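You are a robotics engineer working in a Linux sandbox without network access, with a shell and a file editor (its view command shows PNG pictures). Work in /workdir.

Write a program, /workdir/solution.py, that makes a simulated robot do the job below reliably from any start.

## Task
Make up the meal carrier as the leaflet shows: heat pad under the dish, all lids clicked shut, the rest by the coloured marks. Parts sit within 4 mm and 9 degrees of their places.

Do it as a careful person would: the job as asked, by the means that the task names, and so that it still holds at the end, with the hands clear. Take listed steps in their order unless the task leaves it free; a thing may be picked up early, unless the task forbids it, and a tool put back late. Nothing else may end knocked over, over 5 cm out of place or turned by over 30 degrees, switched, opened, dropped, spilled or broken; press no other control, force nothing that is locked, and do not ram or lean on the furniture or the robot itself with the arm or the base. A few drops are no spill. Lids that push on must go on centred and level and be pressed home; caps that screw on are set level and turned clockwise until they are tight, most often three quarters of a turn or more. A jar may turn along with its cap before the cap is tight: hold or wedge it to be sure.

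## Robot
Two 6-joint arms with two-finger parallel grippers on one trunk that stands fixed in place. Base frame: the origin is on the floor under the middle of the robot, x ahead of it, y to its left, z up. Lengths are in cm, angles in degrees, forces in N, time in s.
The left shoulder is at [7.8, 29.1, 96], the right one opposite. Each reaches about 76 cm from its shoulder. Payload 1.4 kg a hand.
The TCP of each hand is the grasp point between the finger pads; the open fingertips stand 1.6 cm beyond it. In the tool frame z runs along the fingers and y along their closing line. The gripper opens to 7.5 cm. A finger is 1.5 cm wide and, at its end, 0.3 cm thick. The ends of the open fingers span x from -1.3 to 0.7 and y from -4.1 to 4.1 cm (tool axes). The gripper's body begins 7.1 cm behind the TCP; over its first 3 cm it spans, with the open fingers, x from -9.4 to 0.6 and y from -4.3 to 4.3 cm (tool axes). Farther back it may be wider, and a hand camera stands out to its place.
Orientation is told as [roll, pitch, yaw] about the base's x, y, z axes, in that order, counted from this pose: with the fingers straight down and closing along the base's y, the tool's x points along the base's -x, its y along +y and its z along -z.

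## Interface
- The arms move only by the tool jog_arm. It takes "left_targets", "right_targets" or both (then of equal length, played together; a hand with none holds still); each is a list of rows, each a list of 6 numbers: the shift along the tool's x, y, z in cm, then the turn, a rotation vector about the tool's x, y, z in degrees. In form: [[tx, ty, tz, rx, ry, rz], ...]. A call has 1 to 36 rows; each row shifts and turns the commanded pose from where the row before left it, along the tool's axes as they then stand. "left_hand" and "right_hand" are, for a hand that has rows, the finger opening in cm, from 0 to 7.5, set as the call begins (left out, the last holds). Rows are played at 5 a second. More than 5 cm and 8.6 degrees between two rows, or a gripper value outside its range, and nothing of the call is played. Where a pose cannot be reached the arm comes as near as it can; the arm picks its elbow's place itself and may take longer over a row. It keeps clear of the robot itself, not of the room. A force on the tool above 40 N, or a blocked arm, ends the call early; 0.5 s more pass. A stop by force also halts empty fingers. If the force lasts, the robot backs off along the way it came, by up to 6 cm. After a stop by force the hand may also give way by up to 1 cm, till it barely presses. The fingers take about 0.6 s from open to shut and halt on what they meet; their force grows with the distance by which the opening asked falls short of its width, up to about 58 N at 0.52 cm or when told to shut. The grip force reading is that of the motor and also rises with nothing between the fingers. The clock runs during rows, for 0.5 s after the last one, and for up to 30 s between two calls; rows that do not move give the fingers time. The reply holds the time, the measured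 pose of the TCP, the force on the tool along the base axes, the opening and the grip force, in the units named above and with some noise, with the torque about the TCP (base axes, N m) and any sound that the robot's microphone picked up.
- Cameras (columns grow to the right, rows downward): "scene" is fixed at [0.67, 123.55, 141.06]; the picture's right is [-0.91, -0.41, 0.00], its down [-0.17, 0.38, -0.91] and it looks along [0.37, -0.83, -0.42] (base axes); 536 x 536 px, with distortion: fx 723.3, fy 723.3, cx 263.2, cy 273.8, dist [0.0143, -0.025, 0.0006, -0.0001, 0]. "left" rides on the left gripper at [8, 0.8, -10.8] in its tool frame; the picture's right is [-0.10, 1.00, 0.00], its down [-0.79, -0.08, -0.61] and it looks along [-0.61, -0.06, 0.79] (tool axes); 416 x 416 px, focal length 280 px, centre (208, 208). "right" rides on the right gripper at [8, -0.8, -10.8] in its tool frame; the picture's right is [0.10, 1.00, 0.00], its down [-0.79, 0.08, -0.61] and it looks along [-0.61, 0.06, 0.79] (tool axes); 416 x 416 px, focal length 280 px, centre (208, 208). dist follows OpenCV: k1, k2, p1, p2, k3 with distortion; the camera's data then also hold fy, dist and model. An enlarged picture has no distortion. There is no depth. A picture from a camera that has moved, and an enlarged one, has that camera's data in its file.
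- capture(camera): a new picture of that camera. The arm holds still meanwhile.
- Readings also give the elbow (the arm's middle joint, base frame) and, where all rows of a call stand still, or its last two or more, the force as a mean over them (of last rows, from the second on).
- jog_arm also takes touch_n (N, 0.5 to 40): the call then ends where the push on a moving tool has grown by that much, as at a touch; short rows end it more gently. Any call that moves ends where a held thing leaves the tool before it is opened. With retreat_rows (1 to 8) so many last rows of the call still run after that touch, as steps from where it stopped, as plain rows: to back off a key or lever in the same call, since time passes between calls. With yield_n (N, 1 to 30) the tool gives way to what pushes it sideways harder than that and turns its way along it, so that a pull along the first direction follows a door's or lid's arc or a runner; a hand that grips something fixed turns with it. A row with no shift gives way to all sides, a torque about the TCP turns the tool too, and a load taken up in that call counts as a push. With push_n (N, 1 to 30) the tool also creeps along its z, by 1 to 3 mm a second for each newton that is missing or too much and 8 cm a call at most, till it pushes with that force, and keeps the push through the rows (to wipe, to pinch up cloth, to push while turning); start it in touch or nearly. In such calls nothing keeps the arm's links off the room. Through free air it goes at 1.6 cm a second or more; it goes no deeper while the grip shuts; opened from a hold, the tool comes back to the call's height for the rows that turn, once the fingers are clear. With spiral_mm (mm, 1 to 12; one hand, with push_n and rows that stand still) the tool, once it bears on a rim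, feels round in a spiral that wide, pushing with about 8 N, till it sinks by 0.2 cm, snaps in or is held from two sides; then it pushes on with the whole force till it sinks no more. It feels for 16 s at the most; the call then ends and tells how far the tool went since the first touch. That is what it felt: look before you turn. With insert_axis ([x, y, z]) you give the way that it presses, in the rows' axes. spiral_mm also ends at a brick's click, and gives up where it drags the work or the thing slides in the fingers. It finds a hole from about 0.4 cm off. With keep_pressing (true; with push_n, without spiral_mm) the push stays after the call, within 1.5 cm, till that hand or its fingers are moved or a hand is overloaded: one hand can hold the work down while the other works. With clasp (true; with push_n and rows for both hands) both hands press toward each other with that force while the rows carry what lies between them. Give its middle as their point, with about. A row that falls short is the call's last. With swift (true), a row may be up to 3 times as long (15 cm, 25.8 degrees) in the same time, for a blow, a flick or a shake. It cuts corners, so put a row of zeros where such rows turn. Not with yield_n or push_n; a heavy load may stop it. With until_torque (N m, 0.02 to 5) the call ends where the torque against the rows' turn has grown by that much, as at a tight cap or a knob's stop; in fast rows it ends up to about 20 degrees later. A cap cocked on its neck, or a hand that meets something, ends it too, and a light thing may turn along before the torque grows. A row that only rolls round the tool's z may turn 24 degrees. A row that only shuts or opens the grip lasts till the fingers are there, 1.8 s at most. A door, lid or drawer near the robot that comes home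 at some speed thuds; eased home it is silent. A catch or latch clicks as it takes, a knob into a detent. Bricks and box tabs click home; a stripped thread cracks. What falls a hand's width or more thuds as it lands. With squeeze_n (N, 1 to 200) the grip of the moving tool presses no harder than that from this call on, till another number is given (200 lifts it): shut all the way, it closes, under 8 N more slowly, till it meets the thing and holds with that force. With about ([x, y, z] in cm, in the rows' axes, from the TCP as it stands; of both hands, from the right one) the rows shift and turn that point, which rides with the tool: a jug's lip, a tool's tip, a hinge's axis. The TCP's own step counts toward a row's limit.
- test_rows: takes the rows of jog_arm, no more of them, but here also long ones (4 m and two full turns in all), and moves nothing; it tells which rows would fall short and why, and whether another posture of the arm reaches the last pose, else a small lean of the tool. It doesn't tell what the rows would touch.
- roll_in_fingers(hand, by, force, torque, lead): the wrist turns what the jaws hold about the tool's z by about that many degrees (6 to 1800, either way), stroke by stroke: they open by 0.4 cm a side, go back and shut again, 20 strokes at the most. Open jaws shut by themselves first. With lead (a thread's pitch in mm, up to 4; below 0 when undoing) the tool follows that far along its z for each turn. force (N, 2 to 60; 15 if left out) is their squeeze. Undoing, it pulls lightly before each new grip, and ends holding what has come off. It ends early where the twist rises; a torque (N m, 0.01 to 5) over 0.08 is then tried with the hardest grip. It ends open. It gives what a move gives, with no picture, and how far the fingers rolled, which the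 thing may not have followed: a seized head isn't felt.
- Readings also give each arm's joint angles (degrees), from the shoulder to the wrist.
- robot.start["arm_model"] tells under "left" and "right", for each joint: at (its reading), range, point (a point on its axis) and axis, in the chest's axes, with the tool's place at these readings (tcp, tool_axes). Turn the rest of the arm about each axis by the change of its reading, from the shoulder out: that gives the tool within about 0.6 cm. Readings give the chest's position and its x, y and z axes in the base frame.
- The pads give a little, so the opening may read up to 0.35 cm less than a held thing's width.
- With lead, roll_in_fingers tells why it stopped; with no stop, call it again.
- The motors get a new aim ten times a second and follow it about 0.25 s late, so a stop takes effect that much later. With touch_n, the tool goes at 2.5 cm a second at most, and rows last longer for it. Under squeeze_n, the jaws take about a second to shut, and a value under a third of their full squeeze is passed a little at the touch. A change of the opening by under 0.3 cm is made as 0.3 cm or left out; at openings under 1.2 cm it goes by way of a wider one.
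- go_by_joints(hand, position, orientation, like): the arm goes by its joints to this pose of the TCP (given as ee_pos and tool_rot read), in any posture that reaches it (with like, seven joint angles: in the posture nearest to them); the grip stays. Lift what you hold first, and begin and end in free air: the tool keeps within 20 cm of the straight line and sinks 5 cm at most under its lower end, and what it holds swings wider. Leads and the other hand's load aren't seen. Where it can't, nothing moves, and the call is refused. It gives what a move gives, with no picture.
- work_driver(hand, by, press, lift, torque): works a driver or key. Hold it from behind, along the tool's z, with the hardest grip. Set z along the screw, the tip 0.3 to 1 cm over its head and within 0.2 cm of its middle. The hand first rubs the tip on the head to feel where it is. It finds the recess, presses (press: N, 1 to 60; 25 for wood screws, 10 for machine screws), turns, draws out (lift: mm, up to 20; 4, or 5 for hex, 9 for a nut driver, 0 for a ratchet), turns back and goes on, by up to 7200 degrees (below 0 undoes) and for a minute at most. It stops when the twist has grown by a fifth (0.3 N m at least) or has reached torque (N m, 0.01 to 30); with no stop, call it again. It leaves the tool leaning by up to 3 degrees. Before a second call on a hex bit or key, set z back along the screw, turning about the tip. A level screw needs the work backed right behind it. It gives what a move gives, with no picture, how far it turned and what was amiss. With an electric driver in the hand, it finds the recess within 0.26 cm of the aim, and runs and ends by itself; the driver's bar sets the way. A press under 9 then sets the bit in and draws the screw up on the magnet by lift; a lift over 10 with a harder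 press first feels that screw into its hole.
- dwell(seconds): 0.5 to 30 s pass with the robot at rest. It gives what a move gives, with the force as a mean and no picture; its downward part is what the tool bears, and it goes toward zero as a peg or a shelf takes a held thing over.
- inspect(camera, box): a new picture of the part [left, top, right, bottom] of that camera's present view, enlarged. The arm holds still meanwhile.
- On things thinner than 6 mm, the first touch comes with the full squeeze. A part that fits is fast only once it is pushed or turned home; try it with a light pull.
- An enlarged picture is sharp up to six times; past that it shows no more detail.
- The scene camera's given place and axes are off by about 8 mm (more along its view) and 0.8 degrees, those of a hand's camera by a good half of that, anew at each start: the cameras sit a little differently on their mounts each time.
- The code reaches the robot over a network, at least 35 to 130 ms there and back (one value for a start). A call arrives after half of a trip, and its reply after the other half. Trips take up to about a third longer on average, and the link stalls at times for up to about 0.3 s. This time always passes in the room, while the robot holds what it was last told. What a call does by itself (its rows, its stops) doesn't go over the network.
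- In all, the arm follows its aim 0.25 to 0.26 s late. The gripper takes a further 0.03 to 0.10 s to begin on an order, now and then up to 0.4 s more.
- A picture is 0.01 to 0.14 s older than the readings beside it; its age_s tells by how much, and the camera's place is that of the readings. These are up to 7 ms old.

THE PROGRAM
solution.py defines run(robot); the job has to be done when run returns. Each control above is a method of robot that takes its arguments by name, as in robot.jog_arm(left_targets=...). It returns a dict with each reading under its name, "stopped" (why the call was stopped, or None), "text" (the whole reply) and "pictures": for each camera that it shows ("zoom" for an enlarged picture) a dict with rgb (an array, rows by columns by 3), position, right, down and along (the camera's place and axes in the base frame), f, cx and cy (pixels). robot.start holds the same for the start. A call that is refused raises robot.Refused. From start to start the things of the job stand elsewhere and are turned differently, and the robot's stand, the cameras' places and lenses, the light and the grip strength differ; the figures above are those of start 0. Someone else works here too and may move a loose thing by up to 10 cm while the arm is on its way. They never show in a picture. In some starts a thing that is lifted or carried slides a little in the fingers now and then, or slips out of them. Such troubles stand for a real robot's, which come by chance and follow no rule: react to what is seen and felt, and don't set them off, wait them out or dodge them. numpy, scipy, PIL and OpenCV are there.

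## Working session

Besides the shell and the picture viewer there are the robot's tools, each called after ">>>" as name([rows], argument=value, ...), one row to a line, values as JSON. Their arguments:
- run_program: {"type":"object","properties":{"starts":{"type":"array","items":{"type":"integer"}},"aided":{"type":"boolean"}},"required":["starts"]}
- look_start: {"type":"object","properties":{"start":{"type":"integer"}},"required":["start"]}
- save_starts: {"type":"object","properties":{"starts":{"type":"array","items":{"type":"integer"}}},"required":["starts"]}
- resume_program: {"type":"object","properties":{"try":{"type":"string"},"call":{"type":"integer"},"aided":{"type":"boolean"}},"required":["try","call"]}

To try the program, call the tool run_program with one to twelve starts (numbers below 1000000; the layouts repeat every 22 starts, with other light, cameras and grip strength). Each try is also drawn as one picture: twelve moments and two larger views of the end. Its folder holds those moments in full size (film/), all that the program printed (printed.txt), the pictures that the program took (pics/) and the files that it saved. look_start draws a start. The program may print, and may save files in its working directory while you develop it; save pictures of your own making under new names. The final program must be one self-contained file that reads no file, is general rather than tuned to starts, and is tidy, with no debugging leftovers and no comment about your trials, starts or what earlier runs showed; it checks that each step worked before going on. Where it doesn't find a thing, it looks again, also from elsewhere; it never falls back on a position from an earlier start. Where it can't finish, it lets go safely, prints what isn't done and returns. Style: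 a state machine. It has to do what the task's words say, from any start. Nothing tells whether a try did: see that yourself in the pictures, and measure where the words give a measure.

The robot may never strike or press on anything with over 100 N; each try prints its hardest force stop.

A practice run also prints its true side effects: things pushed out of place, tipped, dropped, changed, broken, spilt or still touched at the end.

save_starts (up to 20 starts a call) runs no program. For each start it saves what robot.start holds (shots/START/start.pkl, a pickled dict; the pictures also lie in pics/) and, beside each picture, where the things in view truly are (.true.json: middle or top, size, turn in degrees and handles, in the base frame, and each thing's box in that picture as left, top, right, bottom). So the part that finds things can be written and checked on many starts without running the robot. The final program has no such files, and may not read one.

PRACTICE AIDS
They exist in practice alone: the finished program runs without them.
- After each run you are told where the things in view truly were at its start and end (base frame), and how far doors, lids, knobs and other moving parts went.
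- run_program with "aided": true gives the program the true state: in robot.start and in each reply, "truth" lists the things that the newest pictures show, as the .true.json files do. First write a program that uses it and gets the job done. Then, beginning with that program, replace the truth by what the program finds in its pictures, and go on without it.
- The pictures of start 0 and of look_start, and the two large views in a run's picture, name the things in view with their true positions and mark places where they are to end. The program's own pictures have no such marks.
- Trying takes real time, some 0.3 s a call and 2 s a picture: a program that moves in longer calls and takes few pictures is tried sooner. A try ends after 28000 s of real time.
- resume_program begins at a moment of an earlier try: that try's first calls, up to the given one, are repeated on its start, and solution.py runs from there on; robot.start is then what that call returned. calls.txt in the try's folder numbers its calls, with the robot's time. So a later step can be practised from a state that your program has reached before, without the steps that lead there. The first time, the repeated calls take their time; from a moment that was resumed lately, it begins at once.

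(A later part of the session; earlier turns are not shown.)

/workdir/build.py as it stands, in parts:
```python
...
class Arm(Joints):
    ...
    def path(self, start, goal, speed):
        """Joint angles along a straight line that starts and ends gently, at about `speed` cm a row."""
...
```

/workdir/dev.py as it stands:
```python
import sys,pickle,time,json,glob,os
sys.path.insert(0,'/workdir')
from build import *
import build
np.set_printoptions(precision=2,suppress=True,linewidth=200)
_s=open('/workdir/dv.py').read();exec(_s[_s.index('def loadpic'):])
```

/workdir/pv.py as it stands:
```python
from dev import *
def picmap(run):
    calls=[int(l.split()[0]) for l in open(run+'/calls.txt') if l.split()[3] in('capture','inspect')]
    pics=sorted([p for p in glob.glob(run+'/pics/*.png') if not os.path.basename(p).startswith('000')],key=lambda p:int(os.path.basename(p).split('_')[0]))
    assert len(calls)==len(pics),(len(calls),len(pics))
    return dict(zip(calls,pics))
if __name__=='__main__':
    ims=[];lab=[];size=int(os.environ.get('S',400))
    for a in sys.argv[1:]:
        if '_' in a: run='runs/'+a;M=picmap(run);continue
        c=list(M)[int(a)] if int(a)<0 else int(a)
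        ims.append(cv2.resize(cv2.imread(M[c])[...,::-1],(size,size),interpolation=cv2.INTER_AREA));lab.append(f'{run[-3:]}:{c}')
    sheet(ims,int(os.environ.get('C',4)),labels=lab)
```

View /workdir/pics/end048a.png

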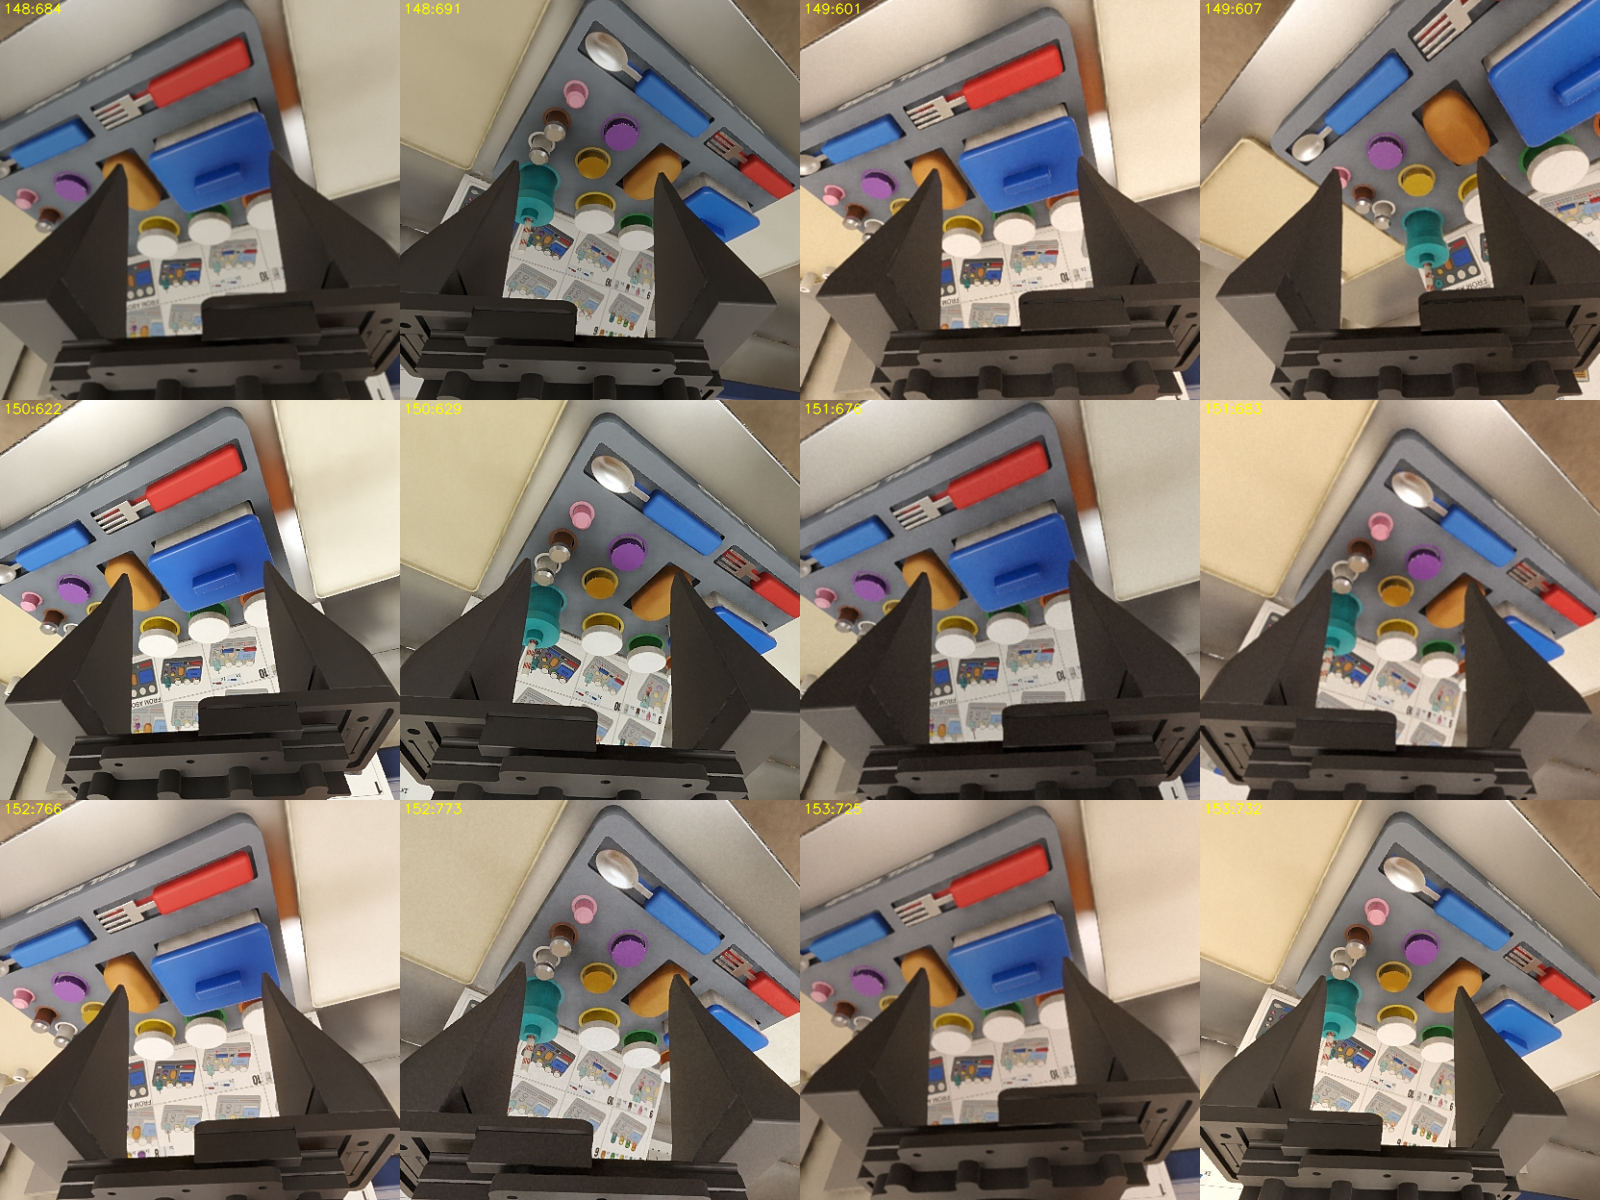

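View /workdir/pics/end048b.png

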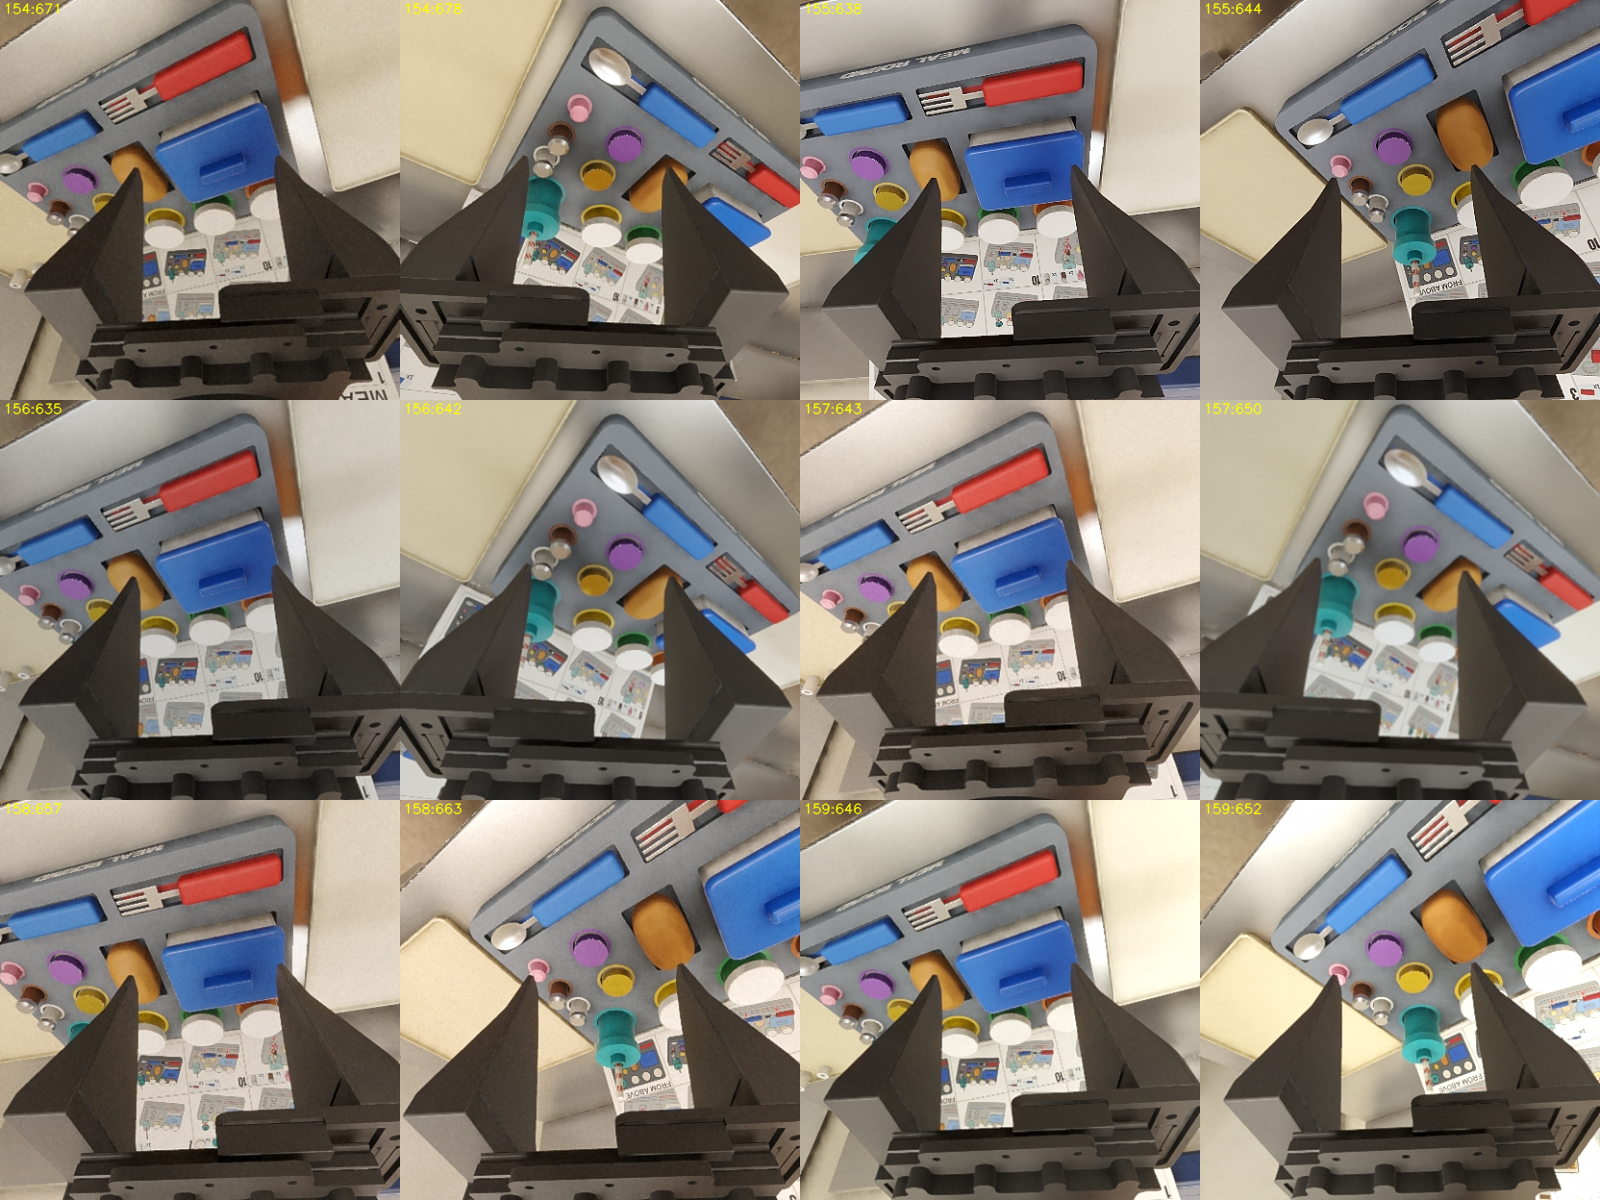

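```bash
cd /workdir && for d in runs/048_*; do echo $d; awk '{print $4}' $d/calls.txt | sort | uniq -c | tr '\n' ' '; echo; done; wc -l src/*; sed -n '/^class Job/,$p' solution.py
```

```text
runs/048_start148
    148 capture      69 inspect     477 jog_arm 
runs/048_start149
    140 capture      62 inspect     408 jog_arm 
runs/048_start150
    142 capture      63 inspect     427 jog_arm 
runs/048_start151
    146 capture      67 inspect     473 jog_arm 
runs/048_start152
    163 capture      79 inspect     534 jog_arm 
runs/048_start153
    159 capture      75 inspect     501 jog_arm 
runs/048_start154
    148 capture      65 inspect     468 jog_arm 
runs/048_start155
    146 capture      64 inspect     437 jog_arm 
runs/048_start156
    139 capture      62 inspect     444 jog_arm 
runs/048_start157
    146 capture      67 inspect     440 jog_arm 
runs/048_start158
    151 capture      65 inspect     450 jog_arm 
runs/048_start159
    140 capture      62 inspect     453 jog_arm 
    77 src/a_head.py
   372 src/b_shapes.py
   306 src/c_vision.py
    94 src/d_kin.py
   150 src/e_joints.py
   198 src/f_arm.py
   138 src/g_plan.py
   309 src/h_world.py
   339 src/i_job.py
  1983 total
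class Job:
    """The state machine. Each state is a method that returns the next one."""

    def __init__(self, robot):
        self.world = World(robot)
        self.arm = self.part = self.transfer = self.held = self.source = self.goal = None
        self.reviews = self.stops = self.failures = 0
        self.surveyed = False

    def use(self, arm):
        if self.arm not in (None, arm):
            self.world.park(self.arm)
        self.arm = arm

    def survey(self):
        world, sightings = self.world, []
        for arm in world.arms:
            world.calibrate(arm)
            sightings.append(world.survey(arm, world.survey_views(arm)))
            world.park(arm)
        world.calibrate_side()
        world.recognise(sightings)
        lids = [part for part in world.parts if part.name == "snap lid" and part.pose is not None]
        for lid, pose in zip(lids, sorted((lid.pose for lid in lids), key=lambda pose: pose[1, 3])):
            lid.pose = pose
        self.surveyed = True
        return self.choose

    def choose(self):
        part = self.part = next((part for part in self.world.parts if not part.done), None)
        if part is None:
            return self.review
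        if part.pose is None:
            return self.find
        part.tries += 1
        if part.tries > 8:
            raise Unfinished("the %s could not be put in" % part.name)
        self.transfer = self.world.plan(part)
        self.use(self.transfer.arm)
        return self.approach

    def find(self):
        """Looks for the part round its last place, and then all over the table till it is seen for sure."""
        part, world = self.part, self.world
        places, claims = list(SEARCH_PLACES), [(0, None)]
        if part.last_place is not None:
            places = sorted(places + [part.last_place], key=lambda place: np.linalg.norm(part.last_place - place))
        for place in places:
            self.use(world.nearest_arm(place))
            views = world.views_on(self.arm, place)
            for gone in world.missing([other for other in world.parts if not other.done], views):
                gone.lose()
            for stand in world.missing([other.stand for other in world.parts if other.stand], views):
                stand.pose = None
            world.recognise([(views, world.on_floor(grid(*place, 13, 13)))], (LEVEL, ASKEW))
            if part.pose is not None:
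                return self.choose
            if part.last_place is not None:
                claims.append(world.claim_fallen(part, views, place))
            if claims[-1][0] > 0.72:
                break
        _, part.pose = max(claims, key=lambda claim: claim[0])
        if part.pose is None:
            raise Unfinished("the %s was not found" % part.name)
        return self.choose

    def lost(self):
        self.part.lose()
        return self.choose

    def grasp_pose(self):
        grip = self.transfer.grip
        _, pose = best_turn(self.arm, self.part, self.part.pose, grip.pose, grip.opening, self.world.things())
        return pose @ grip.pose

    def approach(self):
        """Looks at the part from just above it."""
        arm, part, grip = self.arm, self.part, self.transfer.grip
        above = shift(z=part.height - grip.hold.height + 1.6) @ self.grasp_pose()
        arm.follow(route(arm, above, self.world.things()), grip=grip.opening)
        view, expected = self.world.look(arm), part.pose
        fit = locate(part, expected, LEVEL if lean_of(expected) < 8 else ASKEW / 4, [view], self.world.things())
        if fit.quality < 0.5:
            return self.lost
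        part.pose = fit.pose
        if part.in_seat() and (part.snapped or not part.snaps):
            part.done = True
        moved = np.linalg.norm(difference(fit.pose, expected)[:3])
        moved += np.linalg.norm(difference(arm.tool, above)[:2]) / 3
        return self.choose if part.done or moved > 1.0 else self.grasp

    def grasp(self):
        arm, part, grip = self.arm, self.part, self.transfer.grip
        goal = self.grasp_pose()
        over = shift(z=part.height - grip.hold.height + 0.8) @ goal
        arm.follow(arm.path(arm.tool, over, 1.0) + arm.path(over, shift(z=0.1) @ goal, 1.0))
        arm.settle(TIP, goal @ TIP, 0.15, (-0.12, 0.22))
        self.held = inverse(arm.tool) @ goal @ inverse(grip.settled)
        self.held[1, 3] = inverse(grip.settled)[1, 3]
        self.source = arm.tool @ self.held
        arm.shut(part.squeeze)
        return self.lift if self.grips_well() else self.let_go

    def grips_well(self):
        width = self.transfer.grip.hold.width
        return 0.7 * width - 0.05 < self.arm.width < width + 0.5

    def see_held(self, views, slacks, twist=0, lean=0):
        """Measures how the part sits in the fingers; says whether it is there."""
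        frame = self.arm.tool
        guess = frame @ self.held
        for slack in slacks:
            loose = loose_about(guess, frame @ TIP, 0.3, 0.1, 0.3, 2 + twist / 3 + lean / 2, 5, 3 + twist / 2)
            loose[2, 2] += 0.5 ** 2
            fit = locate(self.part.squeezed, guess, slack ** 2 * loose, views, self.world.things(self.part))
            if fit.quality > 0.45:
                self.held, self.part.pose = inverse(frame) @ fit.pose, fit.pose
                return True
        return False

    def lift(self):
        arm, part, grip = self.arm, self.part, self.transfer.grip
        clear = part.stand.height if part.stand else 0
        for height in np.arange(0.8, clear + 0.5, 0.8):
            arm.creep(self.held, shift(z=height) @ self.source)
        for height in (2.5, 4.5):
            arm.move(shift(z=clear + height) @ self.source @ inverse(self.held), 1.2)
            part.pose = arm.tool @ self.held
            if self.see_held([self.world.look(arm)], (1, 2), abs(grip.twist), abs(grip.lean)):
                arm.heard = ""
                return self.carry
        return self.put_back if self.grips_well() else self.let_go

    def hover(self, pose, height):
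        """Takes the held part to above a pose."""
        goal = shift(z=height + 1.6 + SLIDE) @ pose @ inverse(self.held)
        self.arm.follow(route(self.arm, goal, self.world.things(self.part), thing_cloud(self.part, self.held)))
        self.part.pose = self.arm.tool @ self.held

    def put_back(self):
        """Sets down what the hand holds where it was taken."""
        self.part.stops.append(self.arm.hand)
        self.goal = self.source
        self.hover(self.source, self.part.stand.height if self.part.stand else 0)
        self.lower()
        return self.let_go

    def let_go(self):
        self.part.pose, self.held = self.arm.tool @ self.held, None
        self.arm.release(self.transfer.grip.opening)
        self.arm.rise(self.part.height + 1)
        return self.lost

    def carry(self):
        arm, part, transfer = self.arm, self.part, self.transfer
        _, goal = best_turn(arm, part, transfer.target, inverse(self.held), arm.width + 0.8,
                            self.world.things(part), transfer.depth)
        self.goal = shift(*RETRY_SHIFTS[part.misses % len(RETRY_SHIFTS)]) @ goal
        self.hover(self.goal, transfer.depth)
        return self.aim

    def measure(self, slacks):
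        """Measures the held part against its seat; says whether it is in the hand and near that."""
        part, host, world = self.part, self.part.host, self.world
        part.pose = self.arm.tool @ self.held
        views = world.look_twice(self.arm, part.pose[:3, 3])
        if not self.see_held(views, slacks) or np.linalg.norm(difference(self.goal, part.pose)[:2]) > 2.5:
            return False
        if self.transfer.depth and host is not world.carrier:
            fit = locate(host, host.pose, slacks[0] ** 2 * spread(0.2, 0.2, 0.03, 0.2, 0.2, 1.5), views, world.things())
            pose = host.within_seat(fit.pose if fit.quality > 0.5 else host.pose)
            self.goal, host.pose = pose @ inverse(host.pose) @ self.goal, pose
        return True

    def aim(self):
        """Brings the part to just above its seat: roughly, and after a second look finely."""
        depth, entry = self.transfer.depth, self.transfer.entry
        for rim, tolerance, slacks in [(depth, 0.15, (1, 2)), (entry, 0.06, (0.3, 1, 2))][:2 if depth else 1]:
            if not self.measure(slacks):
                return self.back_out
            if not self.arm.settle(self.held, shift(z=rim) @ self.goal, tolerance, (0.2, 0.65), self.turning()):
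                return self.back_out
        return self.insert

    def back_out(self):
        """Draws the part up for a new try."""
        self.part.misses += 1
        self.arm.rise(max(self.transfer.depth + 1.2 - self.height(), 0.5))
        if not self.grips_well():
            return self.let_go
        return self.carry if self.part.misses % 6 else self.put_back

    def turning(self):
        return self.part.bound if self.part.period else 0

    def height(self):
        return (self.arm.tool @ self.held)[2, 3] - self.goal[2, 3]

    def lower(self, careful=math.inf):
        """Goes down till the part stops; in short steps while it is higher than `careful`."""
        while self.height() > 0.08:
            step = min(0.8 if self.height() > careful else 1.6, self.height() + 0.3)
            if self.arm.creep(self.held, shift(z=self.height() - step) @ self.goal, self.turning()) > -0.15:
                break

    def insert(self):
        """Enters by the shoulder alone, whose way is sure, and goes on down till the part stops."""
        arm, entry = self.arm, self.transfer.entry
        for _ in range(3):
            if self.height() > entry - 0.12:
                arm.follow(arm.q + np.outer((0.5, 1), arm.slant(self.held)[1]) * (self.height() - entry + 0.35), False)
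        if self.part.loose and self.height() < entry - 0.12:
            arm.settle(self.held, self.goal, 0.08, (0, 0.22), self.turning())
        elif self.height() < entry + 0.1:
            self.lower(entry - 1)
        if self.height() > 0.28:
            return self.back_out
        return self.press if self.part.snaps and entry else self.release

    def push_home(self, carried):
        """Presses harder and harder till the lid clicks."""
        for force in (18, 27, 34):
            if "snap" not in self.arm.heard:
                self.arm.press(carried, force)
        self.part.snapped = "snap" in self.arm.heard

    def press(self):
        self.push_home(self.held)
        return self.release

    def release(self):
        arm, part, fall = self.arm, self.part, shift(z=-self.transfer.fall)
        part.pose, self.goal, self.held = fall @ arm.tool @ self.held, fall @ self.goal, None
        arm.release(self.transfer.grip.hold.width + 0.9)
        arm.rise(part.height - self.transfer.grip.hold.height + 1.8)
        if self.transfer.depth:
            return self.check
        part.pose = self.goal
        return self.choose

    def check(self):
        """Looks whether the part has come to rest where it should."""
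        part = self.part
        views, things = self.world.look_twice(self.arm, part.pose[:3, 3]), self.world.things()
        seated = Fit(part, self.goal, spread(0.2, 0.2, 0.1 if part.snaps else 0.04, 0.3, 0.3, 2), views, things,
                     (6, 4, 3, 2, 2, 2), upright(part.pose, self.goal[2, 3]))
        free = seated if seated.quality > 0.75 else locate(part, part.pose, ASKEW / 4, views, things)
        best = seated if seated.quality > 0.8 * free.quality else free
        if best.quality < 0.45 and not part.snapped:
            return self.lost
        part.pose = best.pose if best.quality > 0.45 else self.goal
        part.done = part.snapped or part.in_seat() and not part.snaps
        return self.tamp if part.in_seat() and not part.done else self.choose

    def tamp(self):
        """Presses a lid that lies in place with both fingertips, to either side of its middle."""
        arm, part = self.arm, self.part
        goal = arm.tool @ FINGERTIP
        goal[:3, 3] = apply(part.pose, (0, 0, part.solids[0].high))
        arm.stay(1, grip=3.0)
        arm.settle(FINGERTIP, goal, 0.12, (0.1, 0.6))
        arm.creep(FINGERTIP, shift(z=-0.3) @ goal)
        self.push_home(FINGERTIP)
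        arm.rise(3)
        part.done = part.snapped
        return self.choose

    def recover(self):
        """Goes on after a stopped move."""
        if self.part:
            self.part.stops.append(self.arm.hand)
        if self.held is None:
            return self.choose
        self.part.snapped = self.part.snaps and "snap" in self.arm.heard
        if self.part.snapped:
            return self.release
        self.arm.stay(3)
        return self.back_out

    def review(self):
        """Looks over the whole carrier once more."""
        world = self.world
        self.reviews += 1
        for place in ((2, 8), (2, -9)) if self.reviews < 3 else ():
            self.use(world.nearest_arm(place))
            views = world.views_on(self.arm, place)
            for part in world.missing([part for part in world.parts if not part.snaps], views):
                part.lose()
        return self.finish if all(part.done for part in world.parts) else self.choose

    def finish(self):
        self.use(None)

    def give_up(self):
        if self.held is not None:
            self.put_back()
            self.let_go()
        return self.finish

    def abandon(self):
        if self.held is not None:
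            self.arm.release(OPEN)

    def after(self, trouble):
        """The state that follows a trouble: the job goes on after a stopped move, and ends after anything else."""
        self.stops += 1
        if isinstance(trouble, Interrupted) and self.surveyed and self.stops <= 20 and not self.failures:
            return self.recover
        print("Stopped: %s." % trouble)
        self.failures += 1
        return {1: self.give_up, 2: self.abandon}.get(self.failures)


def run(robot):
    job = Job(robot)
    state = job.survey
    while state:
        try:
            state = state()
        except (Interrupted, Unfinished, robot.Refused) as trouble:
            state = job.after(trouble)
    left = [part.name for part in job.world.parts if not part.done]
    print("Not done: %s." % ", ".join(left) if left else "The carrier is made up.")
```

```bash
cd /workdir && cat stub.py | head -60; cat lg.py; python3 - <<'E'
from pv import picmap
import os
for r in ('048_start152','048_start153'):
    M=picmap('runs/'+r)
    T={int(l.split()[0]):l.split()[1] for l in open('runs/'+r+'/calls.txt')}
    print(r,' '.join(f"{c}{os.path.basename(p).split('_')[1][0]}@{float(T[c]):.0f}" for c,p in M.items()))
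E
```

```text
import sys;sys.path.insert(0,'/workdir')
import harness
def run(robot): harness.go(robot)
import sys,re,glob
# lg.py run first last [width]
run=glob.glob(f'/workdir/runs/{sys.argv[1]}*')[0];a=int(sys.argv[2]);b=int(sys.argv[3]) if len(sys.argv)>3 else 9999;n=0
for l in open(run+'/log.txt'):
    m=re.match(r'\[(\d+) ',l)
    if m: n=int(m.group(1))
    if a<=n<=b:
        l=re.sub(r' sag .*','',l);l=re.sub(r' r=\d+','',l);l=re.sub(r'(?<![\d])0\.','.',l);l=re.sub(r' +',' ',l).replace('[ ','[').replace(' ]',']')
        print(l.rstrip()[:170])
048_start152 2l@3 4l@6 6l@10 8l@12 10l@15 12l@19 14l@21 16l@26 18l@31 20l@34 22l@36 24l@40 26l@43 28l@45 30l@49 33r@59 35r@62 37r@66 39r@69 41r@72 43r@76 45r@78 47r@83 49r@88 51r@90 53r@92 55r@97 57r@99 59r@102 61r@105 63z@113 65l@140 71l@150 74l@160 75z@160 78l@164 79z@164 86l@176 87z@176 89l@183 94l@190 96l@195 97z@195 100l@199 101z@199 108l@210 109z@210 111l@216 116l@223 119l@234 120z@234 122l@237 123z@237 137l@259 138z@259 141l@263 142z@263 153l@280 154z@281 156l@284 157z@284 166l@298 167z@299 169l@301 170z@302 175l@310 176z@310 178l@313 179z@313 188l@327 189z@327 194l@334 195z@334 212l@373 214l@376 216l@380 218l@388 224l@397 227l@408 228z@409 230l@411 231z@411 242l@430 243z@430 247l@435 248z@436 256l@449 257z@449 259l@452 260z@452 275l@480 276z@480 279r@491 285r@500 287r@506 288z@506 291r@510 292z@511 300r@524 301z@524 303r@529 308r@538 310r@544 311z@544 313r@547 314z@547 323r@561 324z@562 326r@570 331r@578 333r@584 334z@584 343l@607 350l@618 352l@623 353z@623 355l@626 356z@626 364l@639 365z@639 368r@650 373r@659 375r@663 376z@663 386l@687 391l@696 393l@701 394z@701 396l@704 397z@704 407l@719 408z@719 411r@730 419r@742 421r@746 422z@747 425r@751 426z@751 441r@780 442z@780 444r@785 452r@797 454r@805 455z@805 457r@807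 458z@808 473r@833 474z@833 477l@847 483l@856 485l@863 486z@864 488l@866 489z@866 497l@881 498z@881 500l@887 507l@897 509l@904 510z@904 512l@906 513z@906 522l@926 523z@926 526r@936 536r@953 538r@958 539z@958 541r@960 542z@961 555r@986 556z@986 558r@991 563r@998 565r@1004 566z@1004 568r@1007 569z@1007 581r@1024 582z@1024 584r@1028 589r@1036 591r@1041 592z@1041 594r@1044 595z@1044 605r@1058 606z@1058 609l@1070 616l@1080 618l@1088 619z@1088 622l@1092 623z@1092 634l@1108 635z@1108 638r@1119 646r@1133 648r@1138 649z@1139 652r@1142 653z@1142 660r@1153 661z@1153 663r@1157 669r@1167 671r@1172 672z@1173 675r@1177 676z@1177 686r@1192 687z@1192 689r@1195 697r@1208 699r@1211 700z@1211 704r@1217 705z@1217 714r@1232 715z@1232 718l@1242 724l@1251 726l@1259 727z@1259 729l@1261 730z@1262 738l@1272 739z@1272 741l@1279 746l@1287 748l@1294 749z@1294 751l@1297 752z@1297 761l@1309 762z@1309 764l@1315 766l@1318 768l@1321 771r@1332 773r@1335 775r@1338
048_start153 2l@3 4l@6 6l@10 8l@13 10l@16 12l@20 14l@22 16l@28 18l@33 20l@35 22l@37 24l@42 26l@45 28l@47 30l@51 33r@62 35r@65 37r@69 39r@72 41r@75 43r@79 45r@81 47r@86 49r@92 51r@94 53r@96 55r@101 57r@104 59r@106 61r@110 63z@118 65l@146 78l@165 81l@176 82z@177 88l@185 89z@185 100l@204 101z@204 103l@211 108l@218 110l@223 111z@223 115l@229 116z@229 126l@245 127z@245 129l@251 134l@259 137l@271 138z@271 144l@280 145z@280 155l@297 156z@297 160l@303 161z@303 169l@317 170z@318 172l@320 173z@321 182l@336 183z@337 186l@341 187z@341 196l@357 197z@357 199l@360 200z@360 207l@373 208z@373 210l@376 211z@376 225l@412 227l@415 229l@418 231l@426 239l@438 242l@450 243z@451 245l@454 246z@454 259l@477 260z@478 263r@489 269r@500 271r@506 272z@506 274r@509 275z@509 284r@525 285z@525 288l@538 293l@547 295l@554 296z@554 301l@561 302z@561 314l@582 315z@582 318r@593 324r@603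 326r@609 327z@610 336l@633 342l@643 344l@648 345z@649 348l@653 349z@653 355l@663 356z@663 359r@675 365r@685 367r@689 368z@690 377l@713 382l@722 384l@727 385z@727 387l@730 388z@730 394l@740 395z@741 398r@752 404r@761 406r@766 407z@766 409r@769 410z@769 421r@790 422z@790 424r@795 431r@808 433r@816 434z@816 437r@820 438z@821 453r@848 454z@848 457l@863 464l@873 466l@880 467z@881 470l@885 471z@885 478l@898 479z@898 481l@906 486l@914 488l@921 489z@921 491l@924 492z@924 504l@948 505z@949 508r@959 518r@978 520r@983 521z@983 523r@986 524z@986 537r@1012 538z@1012 540r@1018 545r@1026 547r@1032 548z@1032 550r@1035 551z@1035 559r@1048 560z@1048 562r@1052 567r@1060 569r@1064 570z@1065 575r@1072 576z@1072 584r@1084 585z@1085 588l@1096 595l@1107 597l@1115 598z@1115 600l@1118 601z@1118 606l@1126 607z@1126 610r@1137 617r@1150 619r@1155 620z@1155 622r@1158 623z@1158 631r@1171 632z@1171 634r@1175 639r@1184 641r@1190 642z@1190 646r@1195 647z@1195 654r@1207 655z@1207 657r@1211 662r@1220 664r@1224 665z@1224 667r@1227 668z@1227 676r@1240 677z@1240 680l@1251 685l@1258 687l@1266 688z@1267 691l@1271 692z@1271 698l@1279 699z@1279 701l@1287 706l@1295 708l@1302 709z@1303 711l@1305 712z@1305 720l@1317 721z@1317 723l@1323 725l@1326 727l@1330 730r@1340 732r@1344 734r@1347
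```

```bash
cd /workdir && S=330 C=5 python3 pv.py 048_start152 122 123 138 157 194 195 212 218 224 231 259 260 275 276 048_start153 144 145 161 211 225 231 245 246 259 260
```

```text
(no output)
```

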